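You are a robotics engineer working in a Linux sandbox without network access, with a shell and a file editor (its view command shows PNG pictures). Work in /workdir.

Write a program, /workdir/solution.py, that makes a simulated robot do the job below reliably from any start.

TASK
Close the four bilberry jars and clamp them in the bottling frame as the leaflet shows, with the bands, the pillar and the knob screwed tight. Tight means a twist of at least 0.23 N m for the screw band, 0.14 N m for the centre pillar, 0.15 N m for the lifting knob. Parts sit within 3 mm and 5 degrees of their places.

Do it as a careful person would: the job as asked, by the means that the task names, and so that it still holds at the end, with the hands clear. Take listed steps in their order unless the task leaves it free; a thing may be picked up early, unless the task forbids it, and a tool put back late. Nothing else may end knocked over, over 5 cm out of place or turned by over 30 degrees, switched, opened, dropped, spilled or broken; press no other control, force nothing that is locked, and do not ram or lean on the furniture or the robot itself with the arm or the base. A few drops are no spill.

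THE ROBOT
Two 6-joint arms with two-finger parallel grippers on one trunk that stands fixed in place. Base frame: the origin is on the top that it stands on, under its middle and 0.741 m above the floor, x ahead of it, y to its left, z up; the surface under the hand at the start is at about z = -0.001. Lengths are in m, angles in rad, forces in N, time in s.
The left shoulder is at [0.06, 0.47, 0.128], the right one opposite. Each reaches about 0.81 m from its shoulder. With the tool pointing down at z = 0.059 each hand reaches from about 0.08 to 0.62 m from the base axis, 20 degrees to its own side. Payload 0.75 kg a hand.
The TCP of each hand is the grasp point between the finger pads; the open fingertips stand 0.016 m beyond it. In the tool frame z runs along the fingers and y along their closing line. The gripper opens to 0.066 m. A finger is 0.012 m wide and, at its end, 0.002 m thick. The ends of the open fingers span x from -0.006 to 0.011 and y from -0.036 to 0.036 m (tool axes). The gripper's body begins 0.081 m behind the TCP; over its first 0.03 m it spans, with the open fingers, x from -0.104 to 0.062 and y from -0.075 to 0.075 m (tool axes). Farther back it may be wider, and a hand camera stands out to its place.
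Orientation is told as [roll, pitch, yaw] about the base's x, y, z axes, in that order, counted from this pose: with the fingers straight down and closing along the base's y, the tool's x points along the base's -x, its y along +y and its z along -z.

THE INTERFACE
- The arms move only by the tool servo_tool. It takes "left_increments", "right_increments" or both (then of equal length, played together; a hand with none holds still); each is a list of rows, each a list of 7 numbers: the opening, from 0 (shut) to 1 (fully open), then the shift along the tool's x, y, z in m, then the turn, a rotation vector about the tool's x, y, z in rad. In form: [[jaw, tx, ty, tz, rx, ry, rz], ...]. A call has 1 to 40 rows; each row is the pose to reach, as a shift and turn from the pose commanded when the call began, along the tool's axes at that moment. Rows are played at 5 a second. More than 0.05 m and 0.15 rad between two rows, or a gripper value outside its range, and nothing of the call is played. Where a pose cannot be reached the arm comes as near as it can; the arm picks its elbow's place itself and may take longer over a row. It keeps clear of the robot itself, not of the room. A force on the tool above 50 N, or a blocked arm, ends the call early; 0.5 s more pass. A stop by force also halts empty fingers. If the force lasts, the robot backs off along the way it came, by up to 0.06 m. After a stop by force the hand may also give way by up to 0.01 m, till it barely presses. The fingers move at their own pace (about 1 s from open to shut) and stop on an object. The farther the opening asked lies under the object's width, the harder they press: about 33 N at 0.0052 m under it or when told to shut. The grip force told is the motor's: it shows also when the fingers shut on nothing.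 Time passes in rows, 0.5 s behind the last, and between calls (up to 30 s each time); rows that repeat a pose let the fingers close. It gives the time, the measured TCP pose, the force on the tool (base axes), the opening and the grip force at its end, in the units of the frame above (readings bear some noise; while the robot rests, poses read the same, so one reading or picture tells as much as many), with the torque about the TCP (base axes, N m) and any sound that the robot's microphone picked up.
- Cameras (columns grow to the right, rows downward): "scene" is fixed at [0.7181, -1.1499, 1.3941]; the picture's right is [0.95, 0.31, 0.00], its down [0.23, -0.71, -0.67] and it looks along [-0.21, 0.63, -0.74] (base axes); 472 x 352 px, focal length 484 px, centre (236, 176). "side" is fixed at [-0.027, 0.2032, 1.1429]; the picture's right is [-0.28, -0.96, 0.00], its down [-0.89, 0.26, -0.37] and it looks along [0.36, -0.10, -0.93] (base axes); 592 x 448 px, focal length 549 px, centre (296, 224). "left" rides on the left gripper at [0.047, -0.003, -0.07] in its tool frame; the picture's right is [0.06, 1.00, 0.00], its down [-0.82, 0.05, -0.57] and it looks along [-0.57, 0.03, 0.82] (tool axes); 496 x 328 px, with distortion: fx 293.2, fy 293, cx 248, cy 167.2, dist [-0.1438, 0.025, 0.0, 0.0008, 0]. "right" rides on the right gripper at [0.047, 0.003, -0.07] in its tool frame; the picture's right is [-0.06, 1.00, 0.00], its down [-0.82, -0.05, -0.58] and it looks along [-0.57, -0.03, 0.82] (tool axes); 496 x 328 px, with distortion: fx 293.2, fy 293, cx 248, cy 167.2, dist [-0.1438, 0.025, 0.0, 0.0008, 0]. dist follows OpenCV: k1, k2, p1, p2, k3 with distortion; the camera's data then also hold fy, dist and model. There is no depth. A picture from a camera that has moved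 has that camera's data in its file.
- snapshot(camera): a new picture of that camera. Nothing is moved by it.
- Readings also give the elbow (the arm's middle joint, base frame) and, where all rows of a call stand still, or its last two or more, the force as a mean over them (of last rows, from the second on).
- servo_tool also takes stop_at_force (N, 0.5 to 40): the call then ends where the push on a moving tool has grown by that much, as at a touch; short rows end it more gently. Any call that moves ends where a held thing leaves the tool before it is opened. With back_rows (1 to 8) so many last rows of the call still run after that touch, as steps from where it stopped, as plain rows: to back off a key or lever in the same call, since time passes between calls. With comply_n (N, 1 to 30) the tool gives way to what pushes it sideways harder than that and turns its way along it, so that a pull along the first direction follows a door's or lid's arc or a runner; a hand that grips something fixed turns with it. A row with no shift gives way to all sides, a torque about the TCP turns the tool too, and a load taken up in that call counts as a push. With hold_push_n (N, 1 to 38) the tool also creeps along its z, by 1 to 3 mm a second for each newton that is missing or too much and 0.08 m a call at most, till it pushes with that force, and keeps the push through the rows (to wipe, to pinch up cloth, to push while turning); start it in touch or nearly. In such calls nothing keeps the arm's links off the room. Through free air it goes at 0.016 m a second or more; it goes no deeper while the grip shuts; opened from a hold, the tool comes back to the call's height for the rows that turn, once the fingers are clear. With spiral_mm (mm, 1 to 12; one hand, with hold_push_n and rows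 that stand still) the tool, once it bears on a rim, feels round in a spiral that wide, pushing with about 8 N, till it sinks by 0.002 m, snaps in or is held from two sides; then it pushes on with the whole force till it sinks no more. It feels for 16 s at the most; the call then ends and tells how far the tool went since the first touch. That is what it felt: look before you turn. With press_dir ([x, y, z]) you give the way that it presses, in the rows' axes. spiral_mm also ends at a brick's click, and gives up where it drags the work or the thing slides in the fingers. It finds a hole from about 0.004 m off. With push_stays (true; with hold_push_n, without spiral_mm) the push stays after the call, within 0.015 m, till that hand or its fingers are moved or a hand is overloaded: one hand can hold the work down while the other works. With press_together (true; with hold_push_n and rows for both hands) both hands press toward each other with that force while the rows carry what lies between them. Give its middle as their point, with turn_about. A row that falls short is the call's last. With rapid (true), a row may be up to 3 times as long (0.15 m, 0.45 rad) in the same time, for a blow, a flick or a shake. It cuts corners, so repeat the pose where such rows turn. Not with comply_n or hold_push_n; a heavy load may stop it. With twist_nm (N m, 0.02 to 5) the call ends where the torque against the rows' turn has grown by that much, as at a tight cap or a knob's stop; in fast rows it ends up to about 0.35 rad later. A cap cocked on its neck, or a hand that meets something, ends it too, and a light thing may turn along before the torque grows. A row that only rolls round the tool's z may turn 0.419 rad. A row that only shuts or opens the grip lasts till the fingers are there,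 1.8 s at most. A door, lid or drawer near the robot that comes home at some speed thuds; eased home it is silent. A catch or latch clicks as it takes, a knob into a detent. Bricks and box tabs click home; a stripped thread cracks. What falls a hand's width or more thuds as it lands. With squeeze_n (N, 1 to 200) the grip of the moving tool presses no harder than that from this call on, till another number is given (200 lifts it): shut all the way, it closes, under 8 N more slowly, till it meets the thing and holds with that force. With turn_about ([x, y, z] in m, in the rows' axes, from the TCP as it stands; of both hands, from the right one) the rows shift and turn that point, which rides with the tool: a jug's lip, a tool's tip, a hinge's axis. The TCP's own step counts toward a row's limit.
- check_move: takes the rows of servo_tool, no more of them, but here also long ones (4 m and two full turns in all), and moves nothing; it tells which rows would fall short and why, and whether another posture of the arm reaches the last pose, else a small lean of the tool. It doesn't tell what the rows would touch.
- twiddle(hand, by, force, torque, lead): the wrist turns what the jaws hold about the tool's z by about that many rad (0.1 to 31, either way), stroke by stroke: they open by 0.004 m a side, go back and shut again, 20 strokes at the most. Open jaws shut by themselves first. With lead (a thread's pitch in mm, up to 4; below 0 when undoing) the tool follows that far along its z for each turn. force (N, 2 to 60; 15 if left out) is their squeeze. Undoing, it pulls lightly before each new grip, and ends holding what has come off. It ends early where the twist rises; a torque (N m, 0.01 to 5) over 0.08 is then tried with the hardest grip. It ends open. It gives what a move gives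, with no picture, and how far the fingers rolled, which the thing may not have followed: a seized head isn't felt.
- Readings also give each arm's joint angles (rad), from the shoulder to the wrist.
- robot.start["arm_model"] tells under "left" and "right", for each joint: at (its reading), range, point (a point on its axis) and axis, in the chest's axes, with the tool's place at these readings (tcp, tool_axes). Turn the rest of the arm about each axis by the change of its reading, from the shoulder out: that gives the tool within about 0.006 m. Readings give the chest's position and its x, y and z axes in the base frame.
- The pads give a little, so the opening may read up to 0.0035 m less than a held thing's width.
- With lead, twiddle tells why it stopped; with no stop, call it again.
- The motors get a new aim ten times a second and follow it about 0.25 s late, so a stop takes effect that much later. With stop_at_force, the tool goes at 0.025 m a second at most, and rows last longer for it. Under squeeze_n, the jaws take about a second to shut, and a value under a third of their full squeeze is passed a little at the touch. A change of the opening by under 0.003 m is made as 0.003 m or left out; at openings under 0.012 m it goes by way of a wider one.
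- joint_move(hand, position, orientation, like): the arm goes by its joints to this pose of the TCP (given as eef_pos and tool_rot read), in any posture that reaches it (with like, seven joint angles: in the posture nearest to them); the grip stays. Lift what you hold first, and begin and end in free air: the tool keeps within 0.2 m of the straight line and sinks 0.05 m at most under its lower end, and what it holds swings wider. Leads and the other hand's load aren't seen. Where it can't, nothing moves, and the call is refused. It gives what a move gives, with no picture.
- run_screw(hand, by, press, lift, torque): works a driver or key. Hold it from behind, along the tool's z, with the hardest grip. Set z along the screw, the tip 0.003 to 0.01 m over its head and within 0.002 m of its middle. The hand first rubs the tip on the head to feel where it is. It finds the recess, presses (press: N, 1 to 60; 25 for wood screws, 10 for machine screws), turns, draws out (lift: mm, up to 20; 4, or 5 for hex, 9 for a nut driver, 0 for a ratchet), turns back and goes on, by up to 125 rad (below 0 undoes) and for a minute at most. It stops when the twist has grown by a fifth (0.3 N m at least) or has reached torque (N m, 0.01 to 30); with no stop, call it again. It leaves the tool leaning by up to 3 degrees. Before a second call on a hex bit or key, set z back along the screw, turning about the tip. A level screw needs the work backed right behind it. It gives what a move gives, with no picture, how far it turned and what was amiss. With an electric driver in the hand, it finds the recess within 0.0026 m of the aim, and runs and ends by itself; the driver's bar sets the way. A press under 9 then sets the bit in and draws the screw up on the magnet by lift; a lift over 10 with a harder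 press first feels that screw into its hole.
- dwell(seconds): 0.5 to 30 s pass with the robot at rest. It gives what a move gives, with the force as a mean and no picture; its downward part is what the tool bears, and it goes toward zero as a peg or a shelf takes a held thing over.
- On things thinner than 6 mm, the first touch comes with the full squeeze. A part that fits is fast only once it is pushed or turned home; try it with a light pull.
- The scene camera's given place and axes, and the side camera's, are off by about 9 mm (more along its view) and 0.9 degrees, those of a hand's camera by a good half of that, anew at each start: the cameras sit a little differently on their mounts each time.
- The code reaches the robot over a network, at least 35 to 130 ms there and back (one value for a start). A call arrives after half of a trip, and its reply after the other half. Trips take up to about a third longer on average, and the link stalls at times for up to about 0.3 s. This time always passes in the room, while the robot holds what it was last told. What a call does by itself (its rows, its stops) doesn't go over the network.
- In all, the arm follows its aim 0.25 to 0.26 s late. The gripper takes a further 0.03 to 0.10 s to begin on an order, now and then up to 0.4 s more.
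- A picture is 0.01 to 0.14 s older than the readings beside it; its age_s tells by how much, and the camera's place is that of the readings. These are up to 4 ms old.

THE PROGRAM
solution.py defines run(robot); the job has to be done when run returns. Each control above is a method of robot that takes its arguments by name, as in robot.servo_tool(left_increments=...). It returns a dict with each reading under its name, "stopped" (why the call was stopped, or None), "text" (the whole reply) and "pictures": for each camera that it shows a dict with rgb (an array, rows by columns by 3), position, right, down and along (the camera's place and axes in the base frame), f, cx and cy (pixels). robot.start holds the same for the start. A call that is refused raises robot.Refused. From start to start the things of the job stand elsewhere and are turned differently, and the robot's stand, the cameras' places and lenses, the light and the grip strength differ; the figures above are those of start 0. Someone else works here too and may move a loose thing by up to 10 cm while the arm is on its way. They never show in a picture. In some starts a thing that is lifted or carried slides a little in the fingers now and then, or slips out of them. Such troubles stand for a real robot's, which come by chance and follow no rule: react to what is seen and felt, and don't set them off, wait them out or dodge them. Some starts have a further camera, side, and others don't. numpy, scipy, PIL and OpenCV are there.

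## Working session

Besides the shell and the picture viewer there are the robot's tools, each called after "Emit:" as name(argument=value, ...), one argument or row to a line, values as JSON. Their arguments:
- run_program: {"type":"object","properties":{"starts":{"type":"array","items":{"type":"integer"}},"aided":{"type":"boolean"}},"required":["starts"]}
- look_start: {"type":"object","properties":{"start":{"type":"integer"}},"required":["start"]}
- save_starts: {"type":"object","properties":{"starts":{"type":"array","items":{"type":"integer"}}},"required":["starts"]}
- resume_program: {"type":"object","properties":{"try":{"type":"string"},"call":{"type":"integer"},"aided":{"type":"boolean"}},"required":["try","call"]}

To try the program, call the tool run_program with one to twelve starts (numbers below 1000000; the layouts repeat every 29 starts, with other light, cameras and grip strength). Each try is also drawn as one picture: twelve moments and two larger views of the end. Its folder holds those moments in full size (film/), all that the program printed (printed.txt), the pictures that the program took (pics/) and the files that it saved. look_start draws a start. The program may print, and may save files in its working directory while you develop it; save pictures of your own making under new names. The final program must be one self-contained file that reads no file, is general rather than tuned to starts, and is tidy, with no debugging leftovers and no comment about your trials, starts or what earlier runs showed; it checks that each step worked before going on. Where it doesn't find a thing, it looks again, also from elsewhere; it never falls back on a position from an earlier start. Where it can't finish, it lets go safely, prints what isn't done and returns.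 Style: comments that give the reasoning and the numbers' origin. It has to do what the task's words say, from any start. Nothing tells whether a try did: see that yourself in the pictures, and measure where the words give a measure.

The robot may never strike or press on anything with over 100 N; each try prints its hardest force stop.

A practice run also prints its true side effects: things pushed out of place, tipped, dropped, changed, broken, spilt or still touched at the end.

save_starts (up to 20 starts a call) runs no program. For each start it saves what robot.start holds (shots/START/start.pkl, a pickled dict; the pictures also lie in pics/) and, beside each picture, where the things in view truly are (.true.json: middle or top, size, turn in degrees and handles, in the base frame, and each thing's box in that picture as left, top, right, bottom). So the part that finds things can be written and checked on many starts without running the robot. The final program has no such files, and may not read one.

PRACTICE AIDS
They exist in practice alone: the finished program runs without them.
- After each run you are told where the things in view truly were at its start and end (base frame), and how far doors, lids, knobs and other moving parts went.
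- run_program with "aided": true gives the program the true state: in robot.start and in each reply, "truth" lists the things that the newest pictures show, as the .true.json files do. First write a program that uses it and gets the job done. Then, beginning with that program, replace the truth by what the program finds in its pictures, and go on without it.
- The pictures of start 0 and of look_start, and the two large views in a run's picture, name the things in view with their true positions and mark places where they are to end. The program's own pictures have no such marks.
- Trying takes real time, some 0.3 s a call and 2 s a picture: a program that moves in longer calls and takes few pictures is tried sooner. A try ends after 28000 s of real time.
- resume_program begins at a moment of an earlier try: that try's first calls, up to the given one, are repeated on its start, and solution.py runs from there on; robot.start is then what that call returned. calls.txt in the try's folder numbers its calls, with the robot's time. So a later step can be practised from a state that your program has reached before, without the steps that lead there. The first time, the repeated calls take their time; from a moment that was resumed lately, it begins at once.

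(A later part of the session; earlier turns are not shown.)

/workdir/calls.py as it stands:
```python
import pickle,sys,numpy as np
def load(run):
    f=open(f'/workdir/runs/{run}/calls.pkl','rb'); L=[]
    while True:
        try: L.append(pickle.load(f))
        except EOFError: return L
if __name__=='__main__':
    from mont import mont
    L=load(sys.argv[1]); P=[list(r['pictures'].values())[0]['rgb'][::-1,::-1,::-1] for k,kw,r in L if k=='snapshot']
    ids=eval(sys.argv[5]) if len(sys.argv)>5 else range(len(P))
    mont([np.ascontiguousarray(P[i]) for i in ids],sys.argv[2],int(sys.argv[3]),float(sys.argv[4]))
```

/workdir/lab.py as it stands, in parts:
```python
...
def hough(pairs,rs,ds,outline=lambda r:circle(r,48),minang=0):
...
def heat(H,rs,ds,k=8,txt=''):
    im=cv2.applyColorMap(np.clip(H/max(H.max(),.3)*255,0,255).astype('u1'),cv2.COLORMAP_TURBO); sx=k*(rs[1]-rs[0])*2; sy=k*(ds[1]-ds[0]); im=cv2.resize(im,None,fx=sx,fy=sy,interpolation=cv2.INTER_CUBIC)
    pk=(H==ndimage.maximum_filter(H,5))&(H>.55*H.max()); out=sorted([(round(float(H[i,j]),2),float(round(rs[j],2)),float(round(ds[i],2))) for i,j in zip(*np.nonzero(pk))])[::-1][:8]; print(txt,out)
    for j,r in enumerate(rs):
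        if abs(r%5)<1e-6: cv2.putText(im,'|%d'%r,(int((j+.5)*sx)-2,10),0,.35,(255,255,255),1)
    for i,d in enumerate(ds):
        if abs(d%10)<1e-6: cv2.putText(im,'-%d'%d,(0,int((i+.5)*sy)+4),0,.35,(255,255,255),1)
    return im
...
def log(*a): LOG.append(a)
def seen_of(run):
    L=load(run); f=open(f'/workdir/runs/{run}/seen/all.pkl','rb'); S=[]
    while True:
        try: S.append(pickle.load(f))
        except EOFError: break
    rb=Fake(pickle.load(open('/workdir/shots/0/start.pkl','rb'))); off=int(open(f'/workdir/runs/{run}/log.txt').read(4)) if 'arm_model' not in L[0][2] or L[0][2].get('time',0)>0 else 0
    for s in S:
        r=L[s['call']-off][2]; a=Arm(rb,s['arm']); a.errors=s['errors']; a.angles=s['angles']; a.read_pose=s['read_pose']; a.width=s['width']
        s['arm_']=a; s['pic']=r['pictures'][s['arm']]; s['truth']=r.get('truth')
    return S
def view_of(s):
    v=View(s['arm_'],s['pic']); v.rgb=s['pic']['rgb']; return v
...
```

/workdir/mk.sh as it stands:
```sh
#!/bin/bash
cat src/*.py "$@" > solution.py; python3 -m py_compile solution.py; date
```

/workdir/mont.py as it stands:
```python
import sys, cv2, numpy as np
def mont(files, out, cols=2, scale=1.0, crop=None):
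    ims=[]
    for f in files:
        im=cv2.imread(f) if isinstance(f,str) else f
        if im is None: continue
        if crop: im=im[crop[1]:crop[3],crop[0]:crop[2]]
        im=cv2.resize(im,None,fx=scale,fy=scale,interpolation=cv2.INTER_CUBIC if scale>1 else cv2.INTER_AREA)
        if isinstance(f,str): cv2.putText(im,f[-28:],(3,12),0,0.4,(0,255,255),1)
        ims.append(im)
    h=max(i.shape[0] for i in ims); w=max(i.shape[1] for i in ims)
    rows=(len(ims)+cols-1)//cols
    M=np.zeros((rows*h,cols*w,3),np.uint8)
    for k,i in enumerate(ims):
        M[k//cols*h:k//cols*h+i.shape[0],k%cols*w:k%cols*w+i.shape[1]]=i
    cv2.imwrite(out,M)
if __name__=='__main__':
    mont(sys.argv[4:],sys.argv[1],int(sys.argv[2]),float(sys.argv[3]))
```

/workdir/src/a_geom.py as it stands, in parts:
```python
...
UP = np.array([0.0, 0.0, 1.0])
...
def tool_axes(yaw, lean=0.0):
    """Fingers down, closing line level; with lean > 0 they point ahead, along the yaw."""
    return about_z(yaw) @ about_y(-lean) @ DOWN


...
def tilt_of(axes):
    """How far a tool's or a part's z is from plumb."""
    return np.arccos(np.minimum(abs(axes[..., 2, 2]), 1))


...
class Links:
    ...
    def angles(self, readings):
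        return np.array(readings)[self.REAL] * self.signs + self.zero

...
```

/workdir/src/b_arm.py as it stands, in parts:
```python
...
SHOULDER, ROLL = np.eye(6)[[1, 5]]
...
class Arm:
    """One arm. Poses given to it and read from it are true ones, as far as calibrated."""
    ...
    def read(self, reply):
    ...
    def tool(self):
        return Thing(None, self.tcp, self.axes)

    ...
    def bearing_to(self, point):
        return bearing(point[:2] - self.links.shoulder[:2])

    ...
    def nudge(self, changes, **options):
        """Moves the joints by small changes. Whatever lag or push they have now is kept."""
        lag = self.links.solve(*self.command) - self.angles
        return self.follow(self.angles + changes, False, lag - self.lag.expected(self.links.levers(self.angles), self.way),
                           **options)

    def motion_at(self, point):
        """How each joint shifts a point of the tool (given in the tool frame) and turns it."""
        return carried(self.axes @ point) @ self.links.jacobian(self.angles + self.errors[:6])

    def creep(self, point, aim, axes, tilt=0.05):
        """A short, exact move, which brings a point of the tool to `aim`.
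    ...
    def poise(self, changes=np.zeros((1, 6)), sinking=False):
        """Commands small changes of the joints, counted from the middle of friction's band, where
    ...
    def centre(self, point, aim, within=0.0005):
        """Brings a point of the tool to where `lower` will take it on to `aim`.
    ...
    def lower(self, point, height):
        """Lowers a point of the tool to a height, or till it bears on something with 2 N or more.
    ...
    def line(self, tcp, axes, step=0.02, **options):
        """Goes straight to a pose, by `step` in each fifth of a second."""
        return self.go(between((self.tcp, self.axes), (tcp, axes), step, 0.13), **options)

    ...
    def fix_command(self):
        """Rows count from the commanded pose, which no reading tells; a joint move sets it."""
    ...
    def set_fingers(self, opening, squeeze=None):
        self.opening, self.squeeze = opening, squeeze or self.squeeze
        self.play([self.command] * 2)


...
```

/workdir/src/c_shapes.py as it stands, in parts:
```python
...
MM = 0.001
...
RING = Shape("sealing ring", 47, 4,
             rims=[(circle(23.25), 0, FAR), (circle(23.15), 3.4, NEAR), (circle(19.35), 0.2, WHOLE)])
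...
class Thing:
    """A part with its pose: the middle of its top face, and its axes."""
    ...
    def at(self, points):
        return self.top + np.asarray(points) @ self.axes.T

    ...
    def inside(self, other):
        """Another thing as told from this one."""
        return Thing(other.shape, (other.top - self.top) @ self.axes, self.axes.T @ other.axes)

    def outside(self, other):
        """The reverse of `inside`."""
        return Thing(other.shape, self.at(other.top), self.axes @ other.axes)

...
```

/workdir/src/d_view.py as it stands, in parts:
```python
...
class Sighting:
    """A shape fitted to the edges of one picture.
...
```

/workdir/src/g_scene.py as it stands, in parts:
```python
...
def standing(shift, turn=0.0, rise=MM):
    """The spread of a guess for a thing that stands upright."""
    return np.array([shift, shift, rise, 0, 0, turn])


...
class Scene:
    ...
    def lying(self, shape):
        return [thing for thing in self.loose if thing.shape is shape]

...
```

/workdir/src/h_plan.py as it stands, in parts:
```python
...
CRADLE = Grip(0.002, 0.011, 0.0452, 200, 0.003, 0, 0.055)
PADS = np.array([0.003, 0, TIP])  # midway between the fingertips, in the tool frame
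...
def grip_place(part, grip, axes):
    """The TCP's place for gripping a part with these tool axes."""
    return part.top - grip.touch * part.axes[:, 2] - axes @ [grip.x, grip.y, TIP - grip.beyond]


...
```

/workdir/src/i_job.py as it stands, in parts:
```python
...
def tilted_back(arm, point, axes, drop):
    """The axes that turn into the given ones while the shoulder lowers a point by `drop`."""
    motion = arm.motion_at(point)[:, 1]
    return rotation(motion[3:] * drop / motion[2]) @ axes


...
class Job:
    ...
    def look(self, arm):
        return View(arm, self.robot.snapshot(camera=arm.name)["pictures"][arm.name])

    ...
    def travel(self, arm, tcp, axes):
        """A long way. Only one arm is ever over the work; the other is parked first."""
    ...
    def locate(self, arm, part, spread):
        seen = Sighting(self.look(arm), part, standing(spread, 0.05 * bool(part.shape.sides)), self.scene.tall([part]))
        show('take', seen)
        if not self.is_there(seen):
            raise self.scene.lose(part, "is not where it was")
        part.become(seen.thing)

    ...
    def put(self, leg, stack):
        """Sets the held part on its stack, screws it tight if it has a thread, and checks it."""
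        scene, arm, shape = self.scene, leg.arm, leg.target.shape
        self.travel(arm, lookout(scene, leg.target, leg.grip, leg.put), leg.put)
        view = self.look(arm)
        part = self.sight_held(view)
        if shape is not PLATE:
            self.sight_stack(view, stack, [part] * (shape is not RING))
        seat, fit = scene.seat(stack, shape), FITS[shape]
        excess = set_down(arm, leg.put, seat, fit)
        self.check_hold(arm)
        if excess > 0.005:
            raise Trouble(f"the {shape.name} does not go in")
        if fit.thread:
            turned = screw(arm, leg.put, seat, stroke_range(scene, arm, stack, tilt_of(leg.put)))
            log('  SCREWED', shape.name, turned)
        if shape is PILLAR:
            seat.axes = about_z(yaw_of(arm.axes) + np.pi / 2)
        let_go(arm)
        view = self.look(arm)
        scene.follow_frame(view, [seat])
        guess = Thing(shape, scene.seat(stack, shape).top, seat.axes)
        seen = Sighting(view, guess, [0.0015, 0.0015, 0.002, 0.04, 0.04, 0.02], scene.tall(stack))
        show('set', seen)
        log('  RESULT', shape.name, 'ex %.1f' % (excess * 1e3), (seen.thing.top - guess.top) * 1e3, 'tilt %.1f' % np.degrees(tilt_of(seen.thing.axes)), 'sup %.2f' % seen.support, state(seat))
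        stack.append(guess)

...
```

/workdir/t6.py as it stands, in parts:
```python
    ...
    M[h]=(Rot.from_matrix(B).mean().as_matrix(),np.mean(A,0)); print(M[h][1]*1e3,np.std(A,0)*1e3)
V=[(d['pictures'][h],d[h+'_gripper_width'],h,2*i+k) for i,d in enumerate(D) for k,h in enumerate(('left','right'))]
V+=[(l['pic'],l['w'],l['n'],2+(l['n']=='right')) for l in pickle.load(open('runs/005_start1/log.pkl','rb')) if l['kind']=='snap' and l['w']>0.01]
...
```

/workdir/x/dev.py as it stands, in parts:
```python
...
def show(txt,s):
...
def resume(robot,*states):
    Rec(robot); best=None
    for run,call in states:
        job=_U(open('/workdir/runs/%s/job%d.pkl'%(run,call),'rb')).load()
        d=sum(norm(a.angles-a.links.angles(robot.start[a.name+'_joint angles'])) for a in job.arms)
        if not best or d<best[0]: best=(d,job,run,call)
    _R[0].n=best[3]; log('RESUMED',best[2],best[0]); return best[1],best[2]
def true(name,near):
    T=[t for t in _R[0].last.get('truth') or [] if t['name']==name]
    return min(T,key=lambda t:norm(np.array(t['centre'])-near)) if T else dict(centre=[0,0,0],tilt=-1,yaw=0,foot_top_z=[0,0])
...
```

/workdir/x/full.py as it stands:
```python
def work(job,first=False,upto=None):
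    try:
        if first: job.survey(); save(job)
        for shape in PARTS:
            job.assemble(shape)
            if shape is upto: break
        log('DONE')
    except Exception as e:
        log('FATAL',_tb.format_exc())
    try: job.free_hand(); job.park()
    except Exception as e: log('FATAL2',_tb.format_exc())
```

View /tmp/m.png

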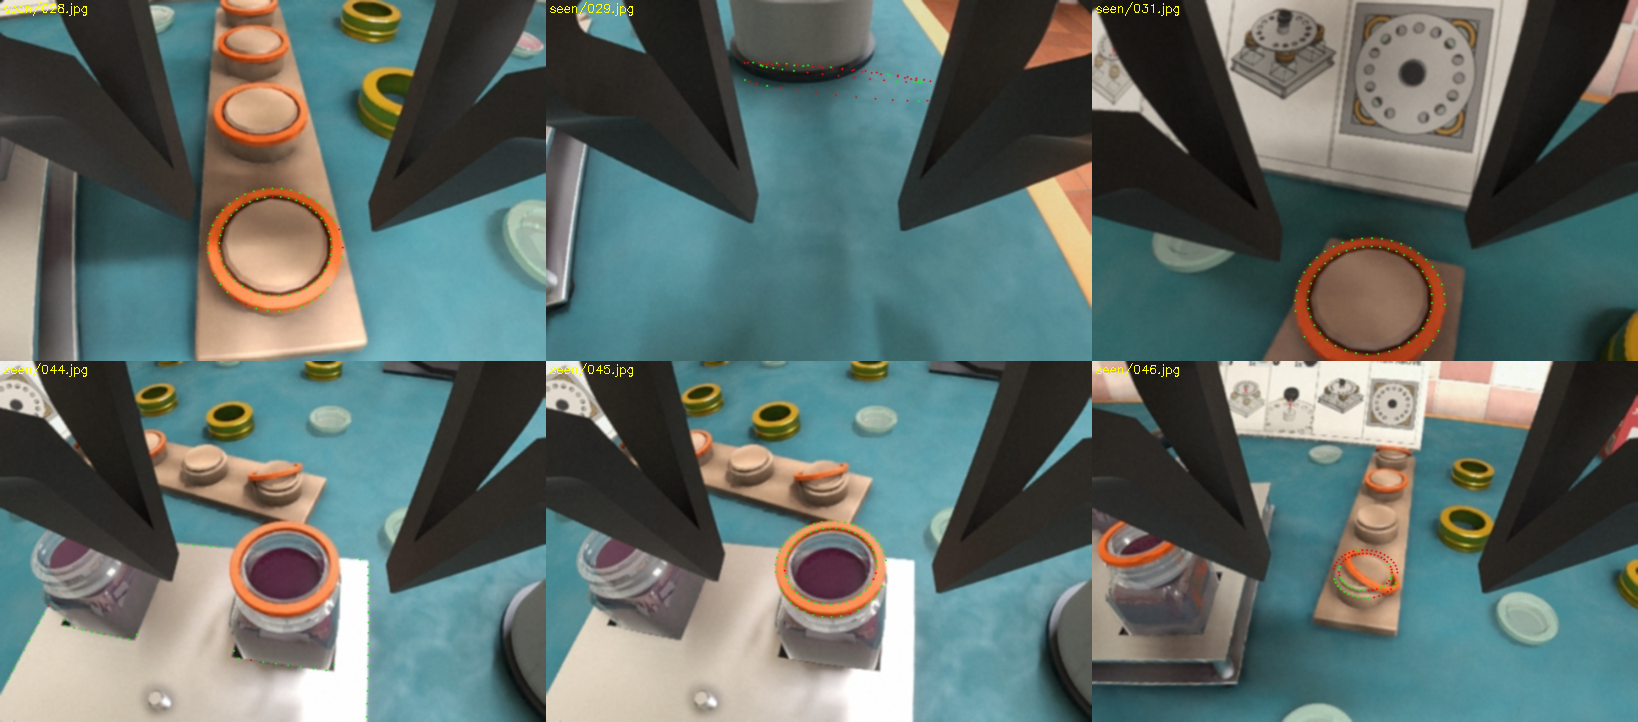

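```bash
cd /workdir && cat > /tmp/a.py <<'EOF'
from lab import *
import re
pairs=[]
for run,ids in (('034_start1',(191,227,318,351,467)),('034_start2',(174,216,313,359,384,418)),('034_start7',(171,220,273,309,482))):
    L=load(run); lg=open(f'runs/{run}/log.txt').read().split('\n'); S=seen_of(run)
    for i in ids:
        s=[s for s in S if s['call']<i][-1]; a=s['arm_']; ring=Thing(RING,s['top']); o=[]
        for s2 in [s for s in S if s['call']<i][-2:]:
            if s2['support']>.8: pairs.append((view_of(s2),Thing(RING,s2['top'])))
        a=Arm(a.robot,a.name); a.errors=s['errors']
        for j in (i-2,i-1,i,i+1):
            a.read(L[j][2]); o.append('%s F%s'%((a.tool.inside(ring).top*1e3).round(1),(a.force@a.axes).round().astype(int)))
        print(run[-1],i,L[i][2][a.name+'_gripper_width'],'ln %.1f roll %.1f'%(tilt_of(a.axes),a.angles[5]),'sup %.2f'%s['support'],re.sub(' +',' ',' '.join(o)),[l.split()[-1] for l in lg if l.startswith('%3d'%(i-2)) and 'lower' in l])
rs=np.arange(15,25,.125); ds=np.arange(-5,18,.25)
H=hough(pairs,rs,ds); cv2.imwrite('/tmp/m.png',np.hstack([heat(H[0],rs,ds,16,'near'),heat(H[1],rs,ds,16,'far'),heat(np.minimum(*H),rs,ds,16,'both')]))
EOF
python3 - < /tmp/a.py
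```

```text
1 191 0.0463 ln 0.1 roll -1.1 sup 0.94 [3. 0.5 3.2] F[ 4 7 -1] [ 2.4 -0.4 1.2] F[ -7 -11 1] [ 2.3 -0.6 1.2] F[-1 -2 0] [ 4.3 0.3 10.7] F[-2 -3 0] ['0.2909']
1 227 0.0461 ln 0.3 roll 0.6 sup 0.97 [3.5 1. 3.2] F[ 6 -4 -2] [2.9 1.2 3.3] F[ 3 -2 0] [3.4 2. 3.3] F[-2 0 0] [8.1 3. 9.7] F[ 3 -2 0] ['0']
1 318 0.0464 ln 0.3 roll -1.0 sup 0.94 [2.6 1.3 3.1] F[-3 -4 -2] [3.4 1.6 4. ] F[-5 -9 1] [3.1 1.7 4. ] F[-1 -3 0] [ 6.7 3.8 14.8] F[3 3 0] ['0']
1 351 0.0452 ln 0.2 roll 1.2 sup 0.62 [ 5.5 -0.4 3.1] F[ 5 -6 -1] [ 6.1 -0.4 3.2] F[ 2 -2 0] [ 6.1 -0.4 3.2] F[ 2 -3 1] [16.9 -2.3 50.1] F[ 1 -1 5] ['0']
1 467 0.0454 ln 0.2 roll 1.0 sup 0.94 [3.6 0.4 2.6] F[ 2 -4 -1] [2.3 1.5 2.6] F[ 1 -1 1] [2.9 1.2 2.6] F[-1 2 0] [13.8 -1.1 51.1] F[ 2 -1 5] ['0']
2 174 0.0451 ln 0.0 roll 0.4 sup 0.92 [3.3 0.4 1.6] F[ 9 -4 -1] [2.6 0.5 0.9] F[-4 1 1] [2.6 0.5 0.9] F[-2 2 2] [ 2.3 0.6 49.9] F[ 1 -1 4] ['0.198']
2 216 0.0458 ln 0.0 roll 0.4 sup 0.94 [2.6 0. 2.1] F[ 4 -1 -1] [2.3 0. 2. ] F[ 4 -2 2] [2.3 0. 2.1] F[0 1 0] [ 1.8 -1.2 11.3] F[ 4 -2 1] ['0']
2 313 0.0451 ln 0.2 roll 0.0 sup 0.99 [1.6 0.5 1.5] F[ 3 0 -3] [1.9 0. 1.7] F[-7 1 1] [1.9 0.5 1.7] F[-3 0 0] [14.8 2.6 51. ] F[3 0 5] ['0.07657']
2 359 0.0462 ln 0.2 roll 1.0 sup 0.96 [ 3.2 -0.2 3.9] F[ 2 -2 -4] [3. 0.3 3.9] F[ 0 -1 0] [ 3. -0.1 3.9] F[ 1 -2 0] [ 7.4 0.9 14.6] F[-1 2 0] ['0']
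2 384 0.0452 ln 0.0 roll 0.5 sup 0.90 [ 2.1 -0.5 1.8] F[ 4 -3 -2] [ 2.1 -0.5 1.8] F[1 0 1] [ 2.1 -0.5 1.8] F[0 0 1] [ 4. -1.6 52.4] F[1 0 5] ['0']
2 418 0.0466 ln 0.4 roll -2.4 sup 0.91 [ 3. -0.2 3.1] F[-2 1 -2] [ 2.8 -0.2 3. ] F[ 1 -2 0] [ 2.8 -0.2 3. ] F[ 1 -3 -1] [ 6.4 0. 11.8] F[-1 -1 1] ['0']
7 171 0.0451 ln 0.0 roll 0.8 sup 0.91 [ 2.2 -1.1 2.8] F[ 0 0 -2] [ 1.9 -0.7 2.8] F[-1 0 1] [ 1.3 -0.2 2.6] F[0 0 1] [-2.5 1. 52.1] F[-1 -1 5] ['0']
7 220 0.0455 ln 0.0 roll 0.7 sup 0.90 [ 2.6 -0.3 2.6] F[ 7 -5 -2] [ 3. -0.2 2.6] F[-2 1 1] [ 3.1 -0.5 2.7] F[-4 3 1] [ 3.3 -0.3 53.4] F[0 0 4] ['1.033']
7 273 0.0448 ln 0.0 roll -2.5 sup 0.99 [ 3.7 -0. 3.3] F[-9 8 0] [3.2 0. 5.7] F[-7 5 2] [2.1 0.7 5.2] F[ 2 -2 -2] [-2.1 3.2 72.7] F[ 3 -2 3] ['0.1971']
7 309 0.0465 ln 0.0 roll -2.8 sup 0.46 [ 4.9 -0.4 4.2] F[-7 3 -1] [ 3.4 -0.3 6.4] F[-9 3 2] [3. 0.2 8.1] F[-5 1 0] [ 5.1 -0. 22.8] F[ 2 -1 -1] ['0.1683']
7 482 0.0451 ln 0.0 roll 0.6 sup 0.95 [2.4 0.3 2.2] F[ 2 -2 -2] [2.3 0.9 2.2] F[-3 2 1] [2.8 0.7 1.8] F[-5 2 -1] [ 1.6 0.7 51.3] F[-1 1 5] ['0']
near [(0.73, 19.12, 0.25), (0.72, 23.12, 0.0), (0.64, 18.0, -0.75)]
far [(0.79, 23.12, -0.25), (0.74, 19.25, -0.5), (0.65, 17.75, -0.25), (0.56, 19.5, 2.5)]
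both [(0.72, 23.12, 0.0), (0.72, 19.25, -0.5), (0.64, 17.88, -0.25), (0.59, 18.38, -1.75), (0.56, 18.62, 1.25), (0.42, 21.38, 5.0), (0.41, 20.62, -4.25)]
```

View /tmp/m.png

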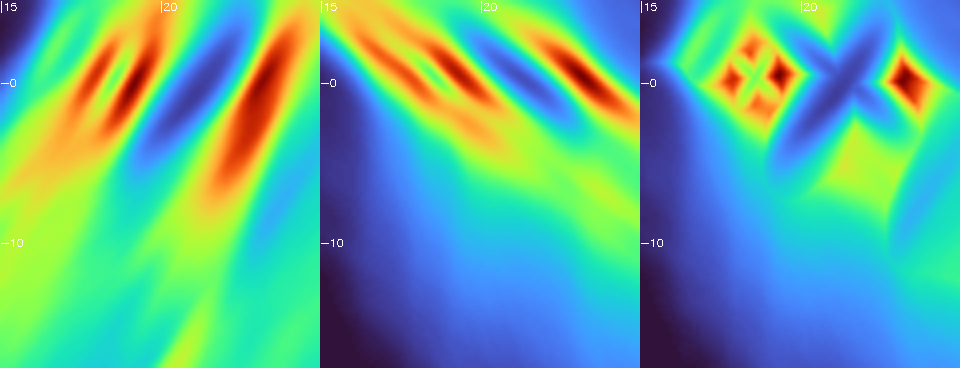

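```bash
cd /workdir && cat > x/r.py <<'EOF'
def gf(a): return _R[0].last[a.name+'_grasp_force']
def run(robot):
    job,name=resume(robot,('034_start2',163)); S=job.scene
    for part,ln in zip(sorted(S.lying(RING),key=lambda t:-t.top[0])[1:],(0,.3)):
        a=job.arms[1]; R=tool_axes(a.bearing_to(part.top)-.4,ln); g=CRADLE; a.opening=.055
        job.travel(a,grip_place(part,g,R)+.027*UP,R); job.locate(a,part,.004); job.locate(a,part,.002)
        aim=grip_place(part,g,R)+R@PADS
        a.creep(PADS,aim+.017*UP,tilted_back(a,PADS,R,.014)); a.centre(PADS,aim,.0008)
        for up in (10,8,6.5,5,3.5,2,.5,-1):
            a.lower(PADS,aim[2]+up*MM); o=[]
            for w in (.0452,.042):
                a.set_fingers(w,200); o+=[a.width*1e3,gf(a)]; a.set_fingers(w,200); o+=[a.width*1e3,gf(a),'|']
            log('ln',ln,a.tool.inside(part).top*1e3,*o,true('sealing ring',part.top)['size'],true('sealing ring',part.top)['tilt'])
            if up in (6.5,.5): s=Sighting(job.look(a),part,standing(.001)); show('in',s)
            a.set_fingers(.052)
            if not a.command_known: a.fix_command()
        a.line(a.tcp+.05*UP,R)
EOF
./mk.sh x/dev.py x/full.py x/r.py
```

```text
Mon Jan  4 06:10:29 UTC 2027
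```

Emit:
resume_program(
  try="034_start2",
  call=163,
  aided=true,
)

```text
start 2: the program ran to its end; ended at 433 s after 115 calls; force stops 0; side effects: none; picture: runs/035_start2/film.png
truly, at the start (base frame, m): bottling frame middle [0.362, -0.022, 0.014], turned -75.0 degrees; bilberry jar middle [0.137, 0.062, 0.031], turned 15.0 degrees; sealing ring middle [0.324, -0.185, 0.017], turned -81.0 degrees; glass disc middle [0.223, -0.193, -0.003], turned -38.0 degrees; bilberry jar middle [0.421, 0.236, 0.031], turned 3.0 degrees; sealing ring middle [0.397, -0.174, 0.017], turned -81.0 degrees; glass disc middle [0.519, 0.018, -0.003], turned -141.0 degrees; bilberry jar middle [0.131, 0.181, 0.031], turned 29.0 degrees; sealing ring middle [0.47, -0.163, 0.017], turned -81.0 degrees; glass disc middle [0.149, -0.081, -0.003], turned 21.0 degrees; bilberry jar middle [0.263, 0.189, 0.031], turned 161.0 degrees; sealing ring middle [0.543, -0.151, 0.017], turned -81.0 degrees; glass disc middle [0.328, -0.292, -0.003], turned -149.0 degrees; keeper plate middle [0.26, 0.434, 0.002], turned 109.0 degrees; screw band middle [0.581, -0.427, 0.001], turned 65.0 degrees; screw band middle [0.482, -0.476, 0.001], turned -90.0 degrees
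truly, at the end (base frame, m): bottling frame middle [0.362, -0.022, 0.014], turned -75.0 degrees; bilberry jar middle [0.43, -0.061, 0.038], turned -75.0 degrees; sealing ring middle [0.324, -0.184, 0.017], turned -81.0 degrees; glass disc middle [0.223, -0.193, -0.003], turned -38.0 degrees; bilberry jar middle [0.401, 0.047, 0.038], turned -75.0 degrees; sealing ring middle [0.396, -0.171, 0.017], turned -82.0 degrees; glass disc middle [0.519, 0.018, -0.003], turned -141.0 degrees; bilberry jar middle [0.322, -0.09, 0.038], turned 16.0 degrees; sealing ring middle [0.47, -0.161, 0.017], turned -82.0 degrees; glass disc middle [0.149, -0.081, -0.003], turned 21.0 degrees; bilberry jar middle [0.293, 0.017, 0.038], turned 105.0 degrees; sealing ring middle [0.543, -0.151, 0.017], turned -81.0 degrees; glass disc middle [0.328, -0.292, -0.003], turned -149.0 degrees; keeper plate middle [0.26, 0.434, 0.002], turned 109.0 degrees; screw band middle [0.581, -0.427, 0.001], turned 65.0 degrees; screw band middle [0.482, -0.476, 0.001], turned -90.0 degrees
```

```bash
cd /workdir && ./lg 035
```

```text
163 RESUMED 034_start2 0.001414
168 centre [-2.81 -0.88]
169 centre [-0.44 -0.55]
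170 lower 4.594 1.563 0.3495
171 lower 1.563 1.164 0.09887
175 ln 0 [4.91 -0.47 13.14] 46.3 8.6 46.3 8.8 | 45.9 20.3 45.9 19.8 | [0.047, 0.047, 0.004] 1
177 lower 1.848 2.043 0
178 lower 2.043 -0.3584 0
182 ln 0 [4.87 -0.87 10.66] 46.6 6.1 46.6 5.1 | 45.9 27.5 45.9 27.6 | [0.047, 0.047, 0.004] 0
187 ln 0 [3.91 -0.28 8.78] 46.6 5.2 46.6 5.7 | 45.9 27.6 45.9 26.9 | [0.047, 0.047, 0.004] 0
188 SEE 3 in ring sup 0.97 seen 0.90 d [0.38 0.46 0.27] [0. 0. 0.]
193 ln 0 [3.95 -0.04 8.88] 46.6 5.4 46.6 5.9 | 45.9 27.5 45.9 27.1 | [0.047, 0.047, 0.004] 0
195 lower 2.361 2.461 0.02267
196 lower 2.461 0.3549 0
200 ln 0 [4.64 0.14 6.55] 46.6 6 46.6 5.4 | 45.9 27.4 45.9 27.2 | [0.047, 0.047, 0.004] 0
205 ln 0 [4.43 0.11 5.94] 46.5 5.3 46.5 4.9 | 45.9 19.6 45.9 20 | [0.047, 0.047, 0.004] 0
207 lower 1.84 1.64 0.5181
208 lower 1.64 0.03168 0.2557
212 ln 0 [3.93 0.39 3.03] 46.5 5.2 46.5 5.3 | 45.9 19.5 45.9 20.1 | [0.047, 0.047, 0.004] 0
213 SEE 4 in ring sup 0.94 seen 0.90 d [0.49 -0.3 0.53] [0. 0. 0.]
218 ln 0 [3.98 0.19 2.33] 46.5 4.8 46.5 5 | 45.3 19.8 45.3 19.7 | [0.047, 0.047, 0.004] 1
224 centre [-2.64 -3.27]
225 centre [-0.7 0.15]
226 lower 8.134 0.2122 0
228 [servo_tool] stopped in row 1 (right hand): the held thing left the tool | STOP
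230 ln 0.3 [6.23 -1.47 11.98] 45.2 31.3 45.1 30.8 | 45.3 20.9 45.3 20.2 | [0.047, 0.047, 0.004] 0
233 lower 1.235 -2.024 0.31
237 ln 0.3 [4.19 -0.83 9.06] 46.2 4.3 46.2 3.9 | 45.5 19.5 45.5 19.3 | [0.047, 0.047, 0.004] 0
242 ln 0.3 [3.38 -2.55 9.24] 46.1 4.3 46.1 4.4 | 45.5 19.7 45.5 19.8 | [0.047, 0.047, 0.004] 0
243 SEE 7 in ring sup 0.86 seen 0.91 d [-0.38 2.71 0.17] [0. 0. 0.]
245 lower 1.276 1.004 0
249 ln 0.3 [3.45 -2.78 8.79] 46.1 3.8 46.1 4.2 | 45.4 19.2 45.4 19.5 | [0.047, 0.047, 0.004] 0
251 lower 1.593 1.282 0
252 lower 1.282 1.378 0
253 lower 1.378 -1.86 0
257 ln 0.3 [1.87 -1.85 4.96] 46 4 46 3.6 | 45.4 18.3 45.4 19.2 | [0.047, 0.047, 0.004] 0
259 [servo_tool] stopped in row 2 (right hand): the held thing left the tool | STOP
262 ln 0.3 [1.39 -2.01 4.62] 45.1 30.4 45.1 31.3 | 45.2 20.7 45.2 20.6 | [0.047, 0.047, 0.004] 0
265 [servo_tool] stopped in row 2 (right hand): the held thing left the tool | STOP
268 ln 0.3 [1.76 -2.33 4.63] 45.1 30.9 45.1 30.9 | 45.2 20.2 45.2 20.3 | [0.047, 0.047, 0.004] 0
269 SEE 8 in ring sup 0.83 seen 0.91 d [-0.13 2.52 0.38] [0. 0. 0.]
272 lower 2.41 0.3716 0
276 ln 0.3 [0.8 -2.49 1.66] 45.6 1.1 45.6 1.5 | 44.7 17.3 44.7 16.8 | [0.047, 0.047, 0.004] 0
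```

```bash
cd /workdir
cat > x/r.py <<'EOF'
def gf(a): return _R[0].last[a.name+'_grasp_force']
def run(robot):
    job,name=resume(robot,('034_start2',163)); S=job.scene; P=sorted(S.lying(RING),key=lambda t:-t.top[0])
    for part,ln,w in ((P[1],0,.0452),(P[2],0,.044),(P[0],.2,.0452),(P[1],.2,.044),(P[2],.3,.0452),(P[0],.4,.0452),(P[1],.1,.043),(P[2],.3,.044)):
      try:
        a=job.arms[1]; R=tool_axes(a.bearing_to(part.top)-.4*(part is not P[0]),ln); g=CRADLE; a.opening=.053
        job.travel(a,grip_place(part,g,R)+.027*UP,R); job.locate(a,part,.004)
        aim=grip_place(part,g,R)+R@PADS-.002*UP
        a.creep(PADS,aim+.017*UP,R); a.creep(PADS,aim+.008*UP,tilted_back(a,PADS,R,.008)); a.centre(PADS,aim,.0008)
        a.lower(PADS,aim[2]-.004); a.poise(); o=[]
        for ww in (w,.042):
            a.set_fingers(ww,200); o+=[a.width*1e3,gf(a),'|']; a.set_fingers(.052)
            if not a.command_known: a.fix_command()
        a.set_fingers(w,200); T=lambda:[true('sealing ring',part.top)[k] for k in('centre','size','tilt')]
        log('== ln',ln,w,a.tool.inside(part).top*1e3,*o,a.width*1e3,gf(a),*T())
        lever=-a.motion_at(PADS)[2,1]; p0=a.tool.at(PADS); h=a.tool.inside(part)
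        for k in range(2):
            a.nudge(np.linspace(0,-.008/lever,7)[1:,None]*SHOULDER); log('   up',(a.tool.at(PADS)-p0)@R*1e3,a.width*1e3,gf(a),*T())
        s=Sighting(job.look(a),a.tool.outside(h),[.002,.0005,.003,.08,.2,0],axes=a.axes); show('in',s); log('   held',a.tool.inside(s.thing).top*1e3)
        a.lower(PADS,p0[2]); a.set_fingers(.052); log('   back',*T())
        a.line(a.tcp+.05*UP,R)
      except Trouble as e: log('TROUBLE',e)
EOF
./mk.sh x/dev.py x/full.py x/r.py
```

```text
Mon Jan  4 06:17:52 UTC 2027
```

Emit:
resume_program(
  try="034_start2",
  call=163,
  aided=true,
)

```text
start 2: the program ran to its end; ended at 522 s after 152 calls; force stops 0; side effects: none; picture: runs/036_start2/film.png
truly, at the start (base frame, m): bottling frame middle [0.362, -0.022, 0.014], turned -75.0 degrees; bilberry jar middle [0.137, 0.062, 0.031], turned 15.0 degrees; sealing ring middle [0.324, -0.185, 0.017], turned -81.0 degrees; glass disc middle [0.223, -0.193, -0.003], turned -38.0 degrees; bilberry jar middle [0.421, 0.236, 0.031], turned 3.0 degrees; sealing ring middle [0.397, -0.174, 0.017], turned -81.0 degrees; glass disc middle [0.519, 0.018, -0.003], turned -141.0 degrees; bilberry jar middle [0.131, 0.181, 0.031], turned 29.0 degrees; sealing ring middle [0.47, -0.163, 0.017], turned -81.0 degrees; glass disc middle [0.149, -0.081, -0.003], turned 21.0 degrees; bilberry jar middle [0.263, 0.189, 0.031], turned 161.0 degrees; sealing ring middle [0.543, -0.151, 0.017], turned -81.0 degrees; glass disc middle [0.328, -0.292, -0.003], turned -149.0 degrees; keeper plate middle [0.26, 0.434, 0.002], turned 109.0 degrees; screw band middle [0.581, -0.427, 0.001], turned 65.0 degrees; screw band middle [0.482, -0.476,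 0.001], turned -90.0 degrees
truly, at the end (base frame, m): bottling frame middle [0.362, -0.022, 0.014], turned -75.0 degrees; bilberry jar middle [0.43, -0.061, 0.038], turned -75.0 degrees; sealing ring middle [0.324, -0.187, 0.017], turned -81.0 degrees; glass disc middle [0.223, -0.193, -0.003], turned -38.0 degrees; bilberry jar middle [0.401, 0.047, 0.038], turned -75.0 degrees; sealing ring middle [0.421, -0.158, 0.013], turned 143.0 degrees; glass disc middle [0.519, 0.018, -0.003], turned -141.0 degrees; bilberry jar middle [0.322, -0.09, 0.038], turned 16.0 degrees; sealing ring middle [0.47, -0.165, 0.017], turned -82.0 degrees; glass disc middle [0.149, -0.081, -0.003], turned 21.0 degrees; bilberry jar middle [0.293, 0.017, 0.038], turned 105.0 degrees; sealing ring middle [0.537, -0.158, 0.015], turned -72.0 degrees; glass disc middle [0.328, -0.292, -0.003], turned -149.0 degrees; keeper plate middle [0.26, 0.434, 0.002], turned 109.0 degrees; screw band middle [0.581, -0.427, 0.001], turned 65.0 degrees; screw band middle [0.482, -0.476, 0.001], turned -90.0 degrees
```

```bash
cd /workdir && ./lg 036 . "centre|SEE.*take" | sed 's/0\.0/.0/g'
```

```text
163 RESUMED 034_start2 .001414
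170 lower 9 5.382 0
171 lower 5.382 1.072 1.547
177 == ln 0 .0452 [2.87 -0.33 -1.93] 45.3 0.9 | 43.7 11.9 | 45.6 0.6 [0.47, -0.162, .017] [.047, .047, .004] 0
178 up [-0.38 0.47 -4.5] 45.6 0.1 [0.471, -0.162, .017] [.047, .047, .004] 1
179 up [-2.25 0.58 -12.8] 45.6 0.1 [0.472, -0.161, .026] [.047, .047, .004] 2
180 SEE 2 in ring sup 0.93 seen 0.90 d [0.1 0.23 4.34] [-9.23 -18.42 0.]
180 held [2.98 -0.1 2.4]
181 lower 9 7.504 0
182 lower 7.504 .09086 0.2679
183 back [0.47, -0.162, .017] [.047, .047, .004] 0
190 lower 9 4.444 0.1029
191 lower 4.444 1.437 0.8954
192 lower 1.437 1.437 2.544
198 == ln 0 .044 [1.79 -0.1 -2.05] 44 0.8 | 43.5 8.9 | 44.4 0 [0.397, -0.174, .017] [.047, .047, .004] 0
199 up [-2.01 0.99 -7.21] 44.4 0.1 [0.397, -0.173, .022] [.047, .047, .004] 1
200 up [-3.99 1.89 -15.32] 44.4 0.2 [0.399, -0.172, .03] [.047, .047, .004] 2
201 SEE 4 in ring sup 0.90 seen 0.87 d [1.06 0.28 2.65] [-10.22 -12.2 0.]
201 held [2.85 0.18 0.6]
202 lower 9 5.807 0
203 lower 5.807 0.5863 0
204 back [0.397, -0.173, .017] [.047, .047, .004] 0
213 lower 9 11.41 0.3485
214 lower 9 2.241 1.667
215 lower 2.241 2.145 4.753
221 == ln 0.2 .0452 [1.2 0.1 -0.59] 45.6 0.8 | 44.2 12.6 | 45.2 0.4 [0.543, -0.151, .017] [.047, .047, .004] 0
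222 up [-2.99 0.12 -7.4] 45.2 0.1 [0.544, -0.151, .023] [.047, .047, .004] 1
223 up [-7.08 0.26 -15.93] 45.2 0 [0.546, -0.15, .032] [.047, .047, .004] 2
224 SEE 6 in ring sup 0.91 seen 0.90 d [-.02 0.13 2.19] [15.22 -10.12 0.]
224 held [1.18 0.23 1.59]
225 lower 9 8.258 0
226 lower 8.258 -0.1039 0.8271
227 back [0.544, -0.154, .017] [.047, .047, .004] 0
234 lower 9 3.733 0
235 lower 3.733 2.321 1.293
236 lower 2.321 2.221 2.1
242 == ln 0.2 .044 [1.44 -0.29 -.09] 44.5 3.3 | 44.5 16.1 | 44.7 4 [0.473, -0.163, .017] [.047, .047, .004] 1
243 [servo_tool] stopped in row 7 (right hand): the held thing left the tool | STOP
243 up [-1.09 1.16 -3.59] 44.9 3.8 [0.473, -0.162, .02] [.047, .047, .004] 1
244 up [-1.15 0.21 -3.48] 44.9 3.8 [0.473, -0.163, .02] [.047, .047, .004] 1
245 SEE 8 in ring sup 0.94 seen 0.90 d [-1.02 0.51 1.68] [23.46 -1.12 -0.]
245 held [0.42 0.22 1.59]
246 [servo_tool] stopped in row 3 (right hand): the held thing left the tool | STOP
246 lower 3.64 0.2119 0
247 back [0.473, -0.163, .017] [.047, .047, .004] 0
257 lower 9 6.547 0
258 lower 6.547 2.806 3.543
264 == ln 0.3 .0452 [1.65 0.65 -0.18] 45.8 0.6 | 43.8 9.6 | 45.6 0 [0.4, -0.175, .017] [.047, .047, .004] 0
265 up [-2.82 0.71 -5.72] 45.6 0 [0.401, -0.174, .019] [.047, .047, .004] 7
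266 up [-6.92 1.32 -13.34] 45.6 0 [0.426, -0.155, .013] [.047, .047, .004] 153
267 SEE 10 in ring sup 0.31 seen 0.91 d [0.9 0.19 -4.02] [41.07 591.32 -0.]
267 held [2.55 0.84 -4.2]
268 lower 9 7.075 0
269 lower 7.075 0.2072 0
270 back [0.426, -0.157, .013] [.047, .047, .004] 153
273 colour 0.7379
277 lower 9 4.445 0
278 lower 4.445 4.029 2.396
284 == ln 0.4 .0452 [1.54 -0.28 1.01] 44.8 0.3 | 44.3 8.2 | 45.4 0.6 [0.54, -0.156, .015] [.047, .047, .004] 33
285 up [-2.97 0.29 -5.33] 45.3 0.1 [0.541, -0.156, .021] [.047, .047, .004] 34
286 up [-6.86 0.37 -11.92] 45.3 0.1 [0.542, -0.156, .028] [.047, .047, .004] 35
287 SEE 12 in ring sup 0.83 seen 0.88 d [5.14 .05 -0.17] [80.92 -556.29 -0.]
287 held [6.68 -0.23 0.84]
288 lower 9 8.602 0.331
289 lower 8.602 1.812 0
290 lower 1.812 -.09571 0.9323
291 back [0.539, -0.156, .015] [.047, .047, .004] 35
299 lower 9 5.524 0
300 lower 5.524 2.299 2.573
306 == ln 0.1 .043 [2.5 .08 -0.65] 44 8.8 | 44.1 12.5 | 44.1 8.8 [0.47, -0.163, .017] [.047, .047, .004] 0
307 [servo_tool] stopped in row 7 (right hand): the held thing left the tool | STOP
307 up [-0.93 -0.26 -4.94] 44.3 9.7 [0.47, -0.163, .02] [.047, .047, .004] 1
308 up [-1.1 .03 -4.92] 44.7 10.6 [0.47, -0.163, .02] [.047, .047, .004] 1
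309 SEE 14 in ring sup 0.90 seen 0.90 d [1.28 .09 2.08] [-23.27 -14.99 -0.]
309 held [3.78 0.17 1.43]
310 lower 5.01 1.19 5.775
311 back [0.47, -0.165, .017] [.047, .047, .004] 0
315 colour 0.2258
315 TROUBLE the ring is not where it was
```

```bash
cd /workdir && for s in 1 2 7; do ./lg 034_start$s "pose|RESULT ring|target|lower|STIR" ZZ | awk '/target/{r=1} r{ if(/lower/) printf "(%.0f>%.1f %.0fN) ",$3,$4,$5; else print} /RESULT/{r=0}' | cut -c1-140; done | grep -v STIR | head -48; cd runs/034_start2;  python3 ../../mont.py /tmp/m.png 3 0.55 seen/0{30,32,34}.jpg
```

```text
378 SEE 43 target jar sup 0.00 seen 0.07 d [0. 0. 0.] [0. 0. 0.]
(9>-0.1 0N) 385 pose [-0.89 -1.56 2.99] tilt [-58. -11.] F [-3. 9. -1.] w 0.004
386 pose [-0.01 0.75 2.05] tilt [-66. -12.] F [-2. 7. -1.] w 0.004
(9>2.9 0N) (3>-0.3 0N) (9>13.0 0N) (9>10.0 0N) (9>0.6 0N) 475 pose [-0.66 0.42 10.59] tilt [91. -128.] F [-10. -12. -0.] w 0.0452
475 pose [-0.66 0.42 10.59] tilt [91. -128.] F [-10. -12. -0.] w 0.0452
(7>4.3 0N) (4>-1.3 2N) 493 SEE 55 target jar sup 0.94 seen 0.16 d [0.56 0.34 0.61] [0. 0. 0.]
(9>3.5 0N) (3>-1.5 0N) 498 pose [-0.34 -0.92 1.71] tilt [-52. -22.] F [-2. 3. 2.] w 0.0041
499 pose [0.14 1.32 -0.39] tilt [-61. -31.] F [-5. 7. -1.] w 0.0041
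197 SEE 32 target jar sup 0.86 seen 0.29 d [1.9 2.61 1.56] [0. 0. 0.]
(9>-0.3 1N) 201 pose [-0.3 -1.06 2.5] tilt [41. -29.] F [-2. -4. 3.] w 0.0039
202 pose [-0.24 -0.04 2.33] tilt [44. -34.] F [1. 0. 5.] w 0.0039
(6>-0.9 0N) (9>2.2 0N) (2>0.5 2N) 223 pose [-3.51 -2.19 6.07] tilt [-108. -68.] F [-1. -9. 3.] w 0.0452
223 pose [-3.51 -2.19 6.07] tilt [-108. -68.] F [-1. -9. 3.] w 0.0452
(7>-0.3 0N) (8>-0.9 0N) (7>-0.4 0N) (8>1.4 0N) (1>-0.8 0N) 285 SEE 48 target jar sup 0.00 seen 0.13 d [0. 0. 0.] [0. 0. 0.]
(4>1.2 0N) (1>-0.7 0N) 292 pose [-0.01 -2.14 3.53] tilt [-16. -33.] F [-0. -1. 2.] w 0.0033
293 pose [0.68 0.6 2.07] tilt [-21. -47.] F [-5. 7. -1.] w 0.0033
(9>5.3 0N) (5>1.8 1N) (2>1.6 0N) (2>-1.8 0N) (9>0.2 3N) 319 pose [-2.54 -1.14 10.42] tilt [-2. -259.] F [-1. -3. 5.] w 0.045
319 pose [-2.54 -1.14 10.42] tilt [-2. -259.] F [-1. -3. 5.] w 0.045
(5>2.1 0N) (2>1.2 0N) (1>1.2 3N) 339 SEE 58 target jar sup 0.76 seen 0.35 d [0.35 0.09 -0.11] [0. 0. 0.]
(9>7.3 0N) (7>-0.4 2N) 343 pose [-0.65 -3.41 0.68] tilt [58. -15.] F [-8. -8. 1.] w 0.0037
344 pose [0.53 0.29 0.45] tilt [74. -27.] F [1. 1. 1.] w 0.0037
(7>1.0 0N) (9>0.4 0N) 367 pose [-1.79 2.91 9.14] tilt [-17. -2.] F [-1. -5. 2.] w 0.0456
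367 pose [-1.79 2.91 9.14] tilt [-17. -2.] F [-1. -5. 2.] w 0.0456
(5>-1.2 0N) (9>2.0 0N) (2>0.3 5N) 392 pose [-3.09 0.61 10.46] tilt [-8. 0.] F [-1. -7. 7.] w 0.0448
392 pose [-3.09 0.61 10.46] tilt [-8. 0.] F [-1. -7. 7.] w 0.0448
(7>0.2 0N) (8>1.6 0N) (2>0.5 0N) 427 pose [-1.82 1.5 41.54] tilt [11. 274.] F [0. -2. 2.] w 0.0448
427 pose [-1.82 1.5 41.54] tilt [11. 274.] F [0. -2. 2.] w 0.0448
193 SEE 32 target jar sup 0.89 seen 0.28 d [0.18 0.3 0.] [0. 0. 0.]
(9>3.7 0N) (4>2.0 1N) (2>1.2 4N) 204 pose [0.18 -1.35 0.18] tilt [42. -31.] F [-4. -6. 4.] w 0.0032
205 pose [0.66 -1.1 0.09] tilt [46. -33.] F [-2. -5. 2.] w 0.0032
(7>-0.4 1N) (9>5.4 0N) (5>1.4 3N) 227 pose [-1.74 1.33 6.16] tilt [-34. 36.] F [-0. 2. 6.] w 0.0455
227 pose [-1.74 1.33 6.16] tilt [-34. 36.] F [-0. 2. 6.] w 0.0455
(8>2.5 3N) 243 SEE 42 target jar sup 0.74 seen 0.28 d [0.69 -0.44 0.39] [0. 0. 0.]
(9>3.1 0N) (3>1.4 1N) (1>1.4 1N) (1>1.4 4N) 254 pose [-0.74 -1.37 0.67] tilt [36. -30.] F [-5. -6. 4.] w 0.0032
255 pose [-0.04 -0.1 0.3] tilt [42. -33.] F [-7. -10. 2.] w 0.0032
(4>2.2 0N) (2>0.3 0N) (9>9.0 0N) (9>1.4 3N) 282 pose [-4.79 0.36 8.22] tilt [-33. -39.] F [1. 1. 6.] w 0.0455
282 pose [-4.79 0.36 8.22] tilt [-33. -39.] F [1. 1. 6.] w 0.0455
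(4>1.2 0N) (7>3.7 0N) (4>1.9 0N) (2>1.4 2N) 319 pose [-2.37 0.83 5.23] tilt [-9. -36.] F [0. 1. 5.] w 0.0437
319 pose [-2.37 0.83 5.23] tilt [-9. -36.] F [0. 1. 5.] w 0.0437
(9>29.7 8N) (7>1.3 0N) (1>-0.8 0N) (9>5.3 0N) (5>1.3 5N) 489 pose [-2.46 -0.2 8.09] tilt [23. 49.] F [1. -6. 7.] w 0.0448
489 pose [-2.46 -0.2 8.09] tilt [23. 49.] F [1. -6. 7.] w 0.0448
(6>1.9 0N) (2>0.3 3N) 512 SEE 64 target jar sup 0.65 seen 0.23 d [0.6 -0.16 0.46] [0. 0. 0.]
(9>1.9 0N) (2>-1.4 0N) 519 pose [-0.28 -1.24 0.65] tilt [-58. -28.] F [-4. 10. -1.] w 0.0042
520 pose [0.2 0.82 0.56] tilt [-66. -30.] F [-4. 5. -1.] w 0.0042
```

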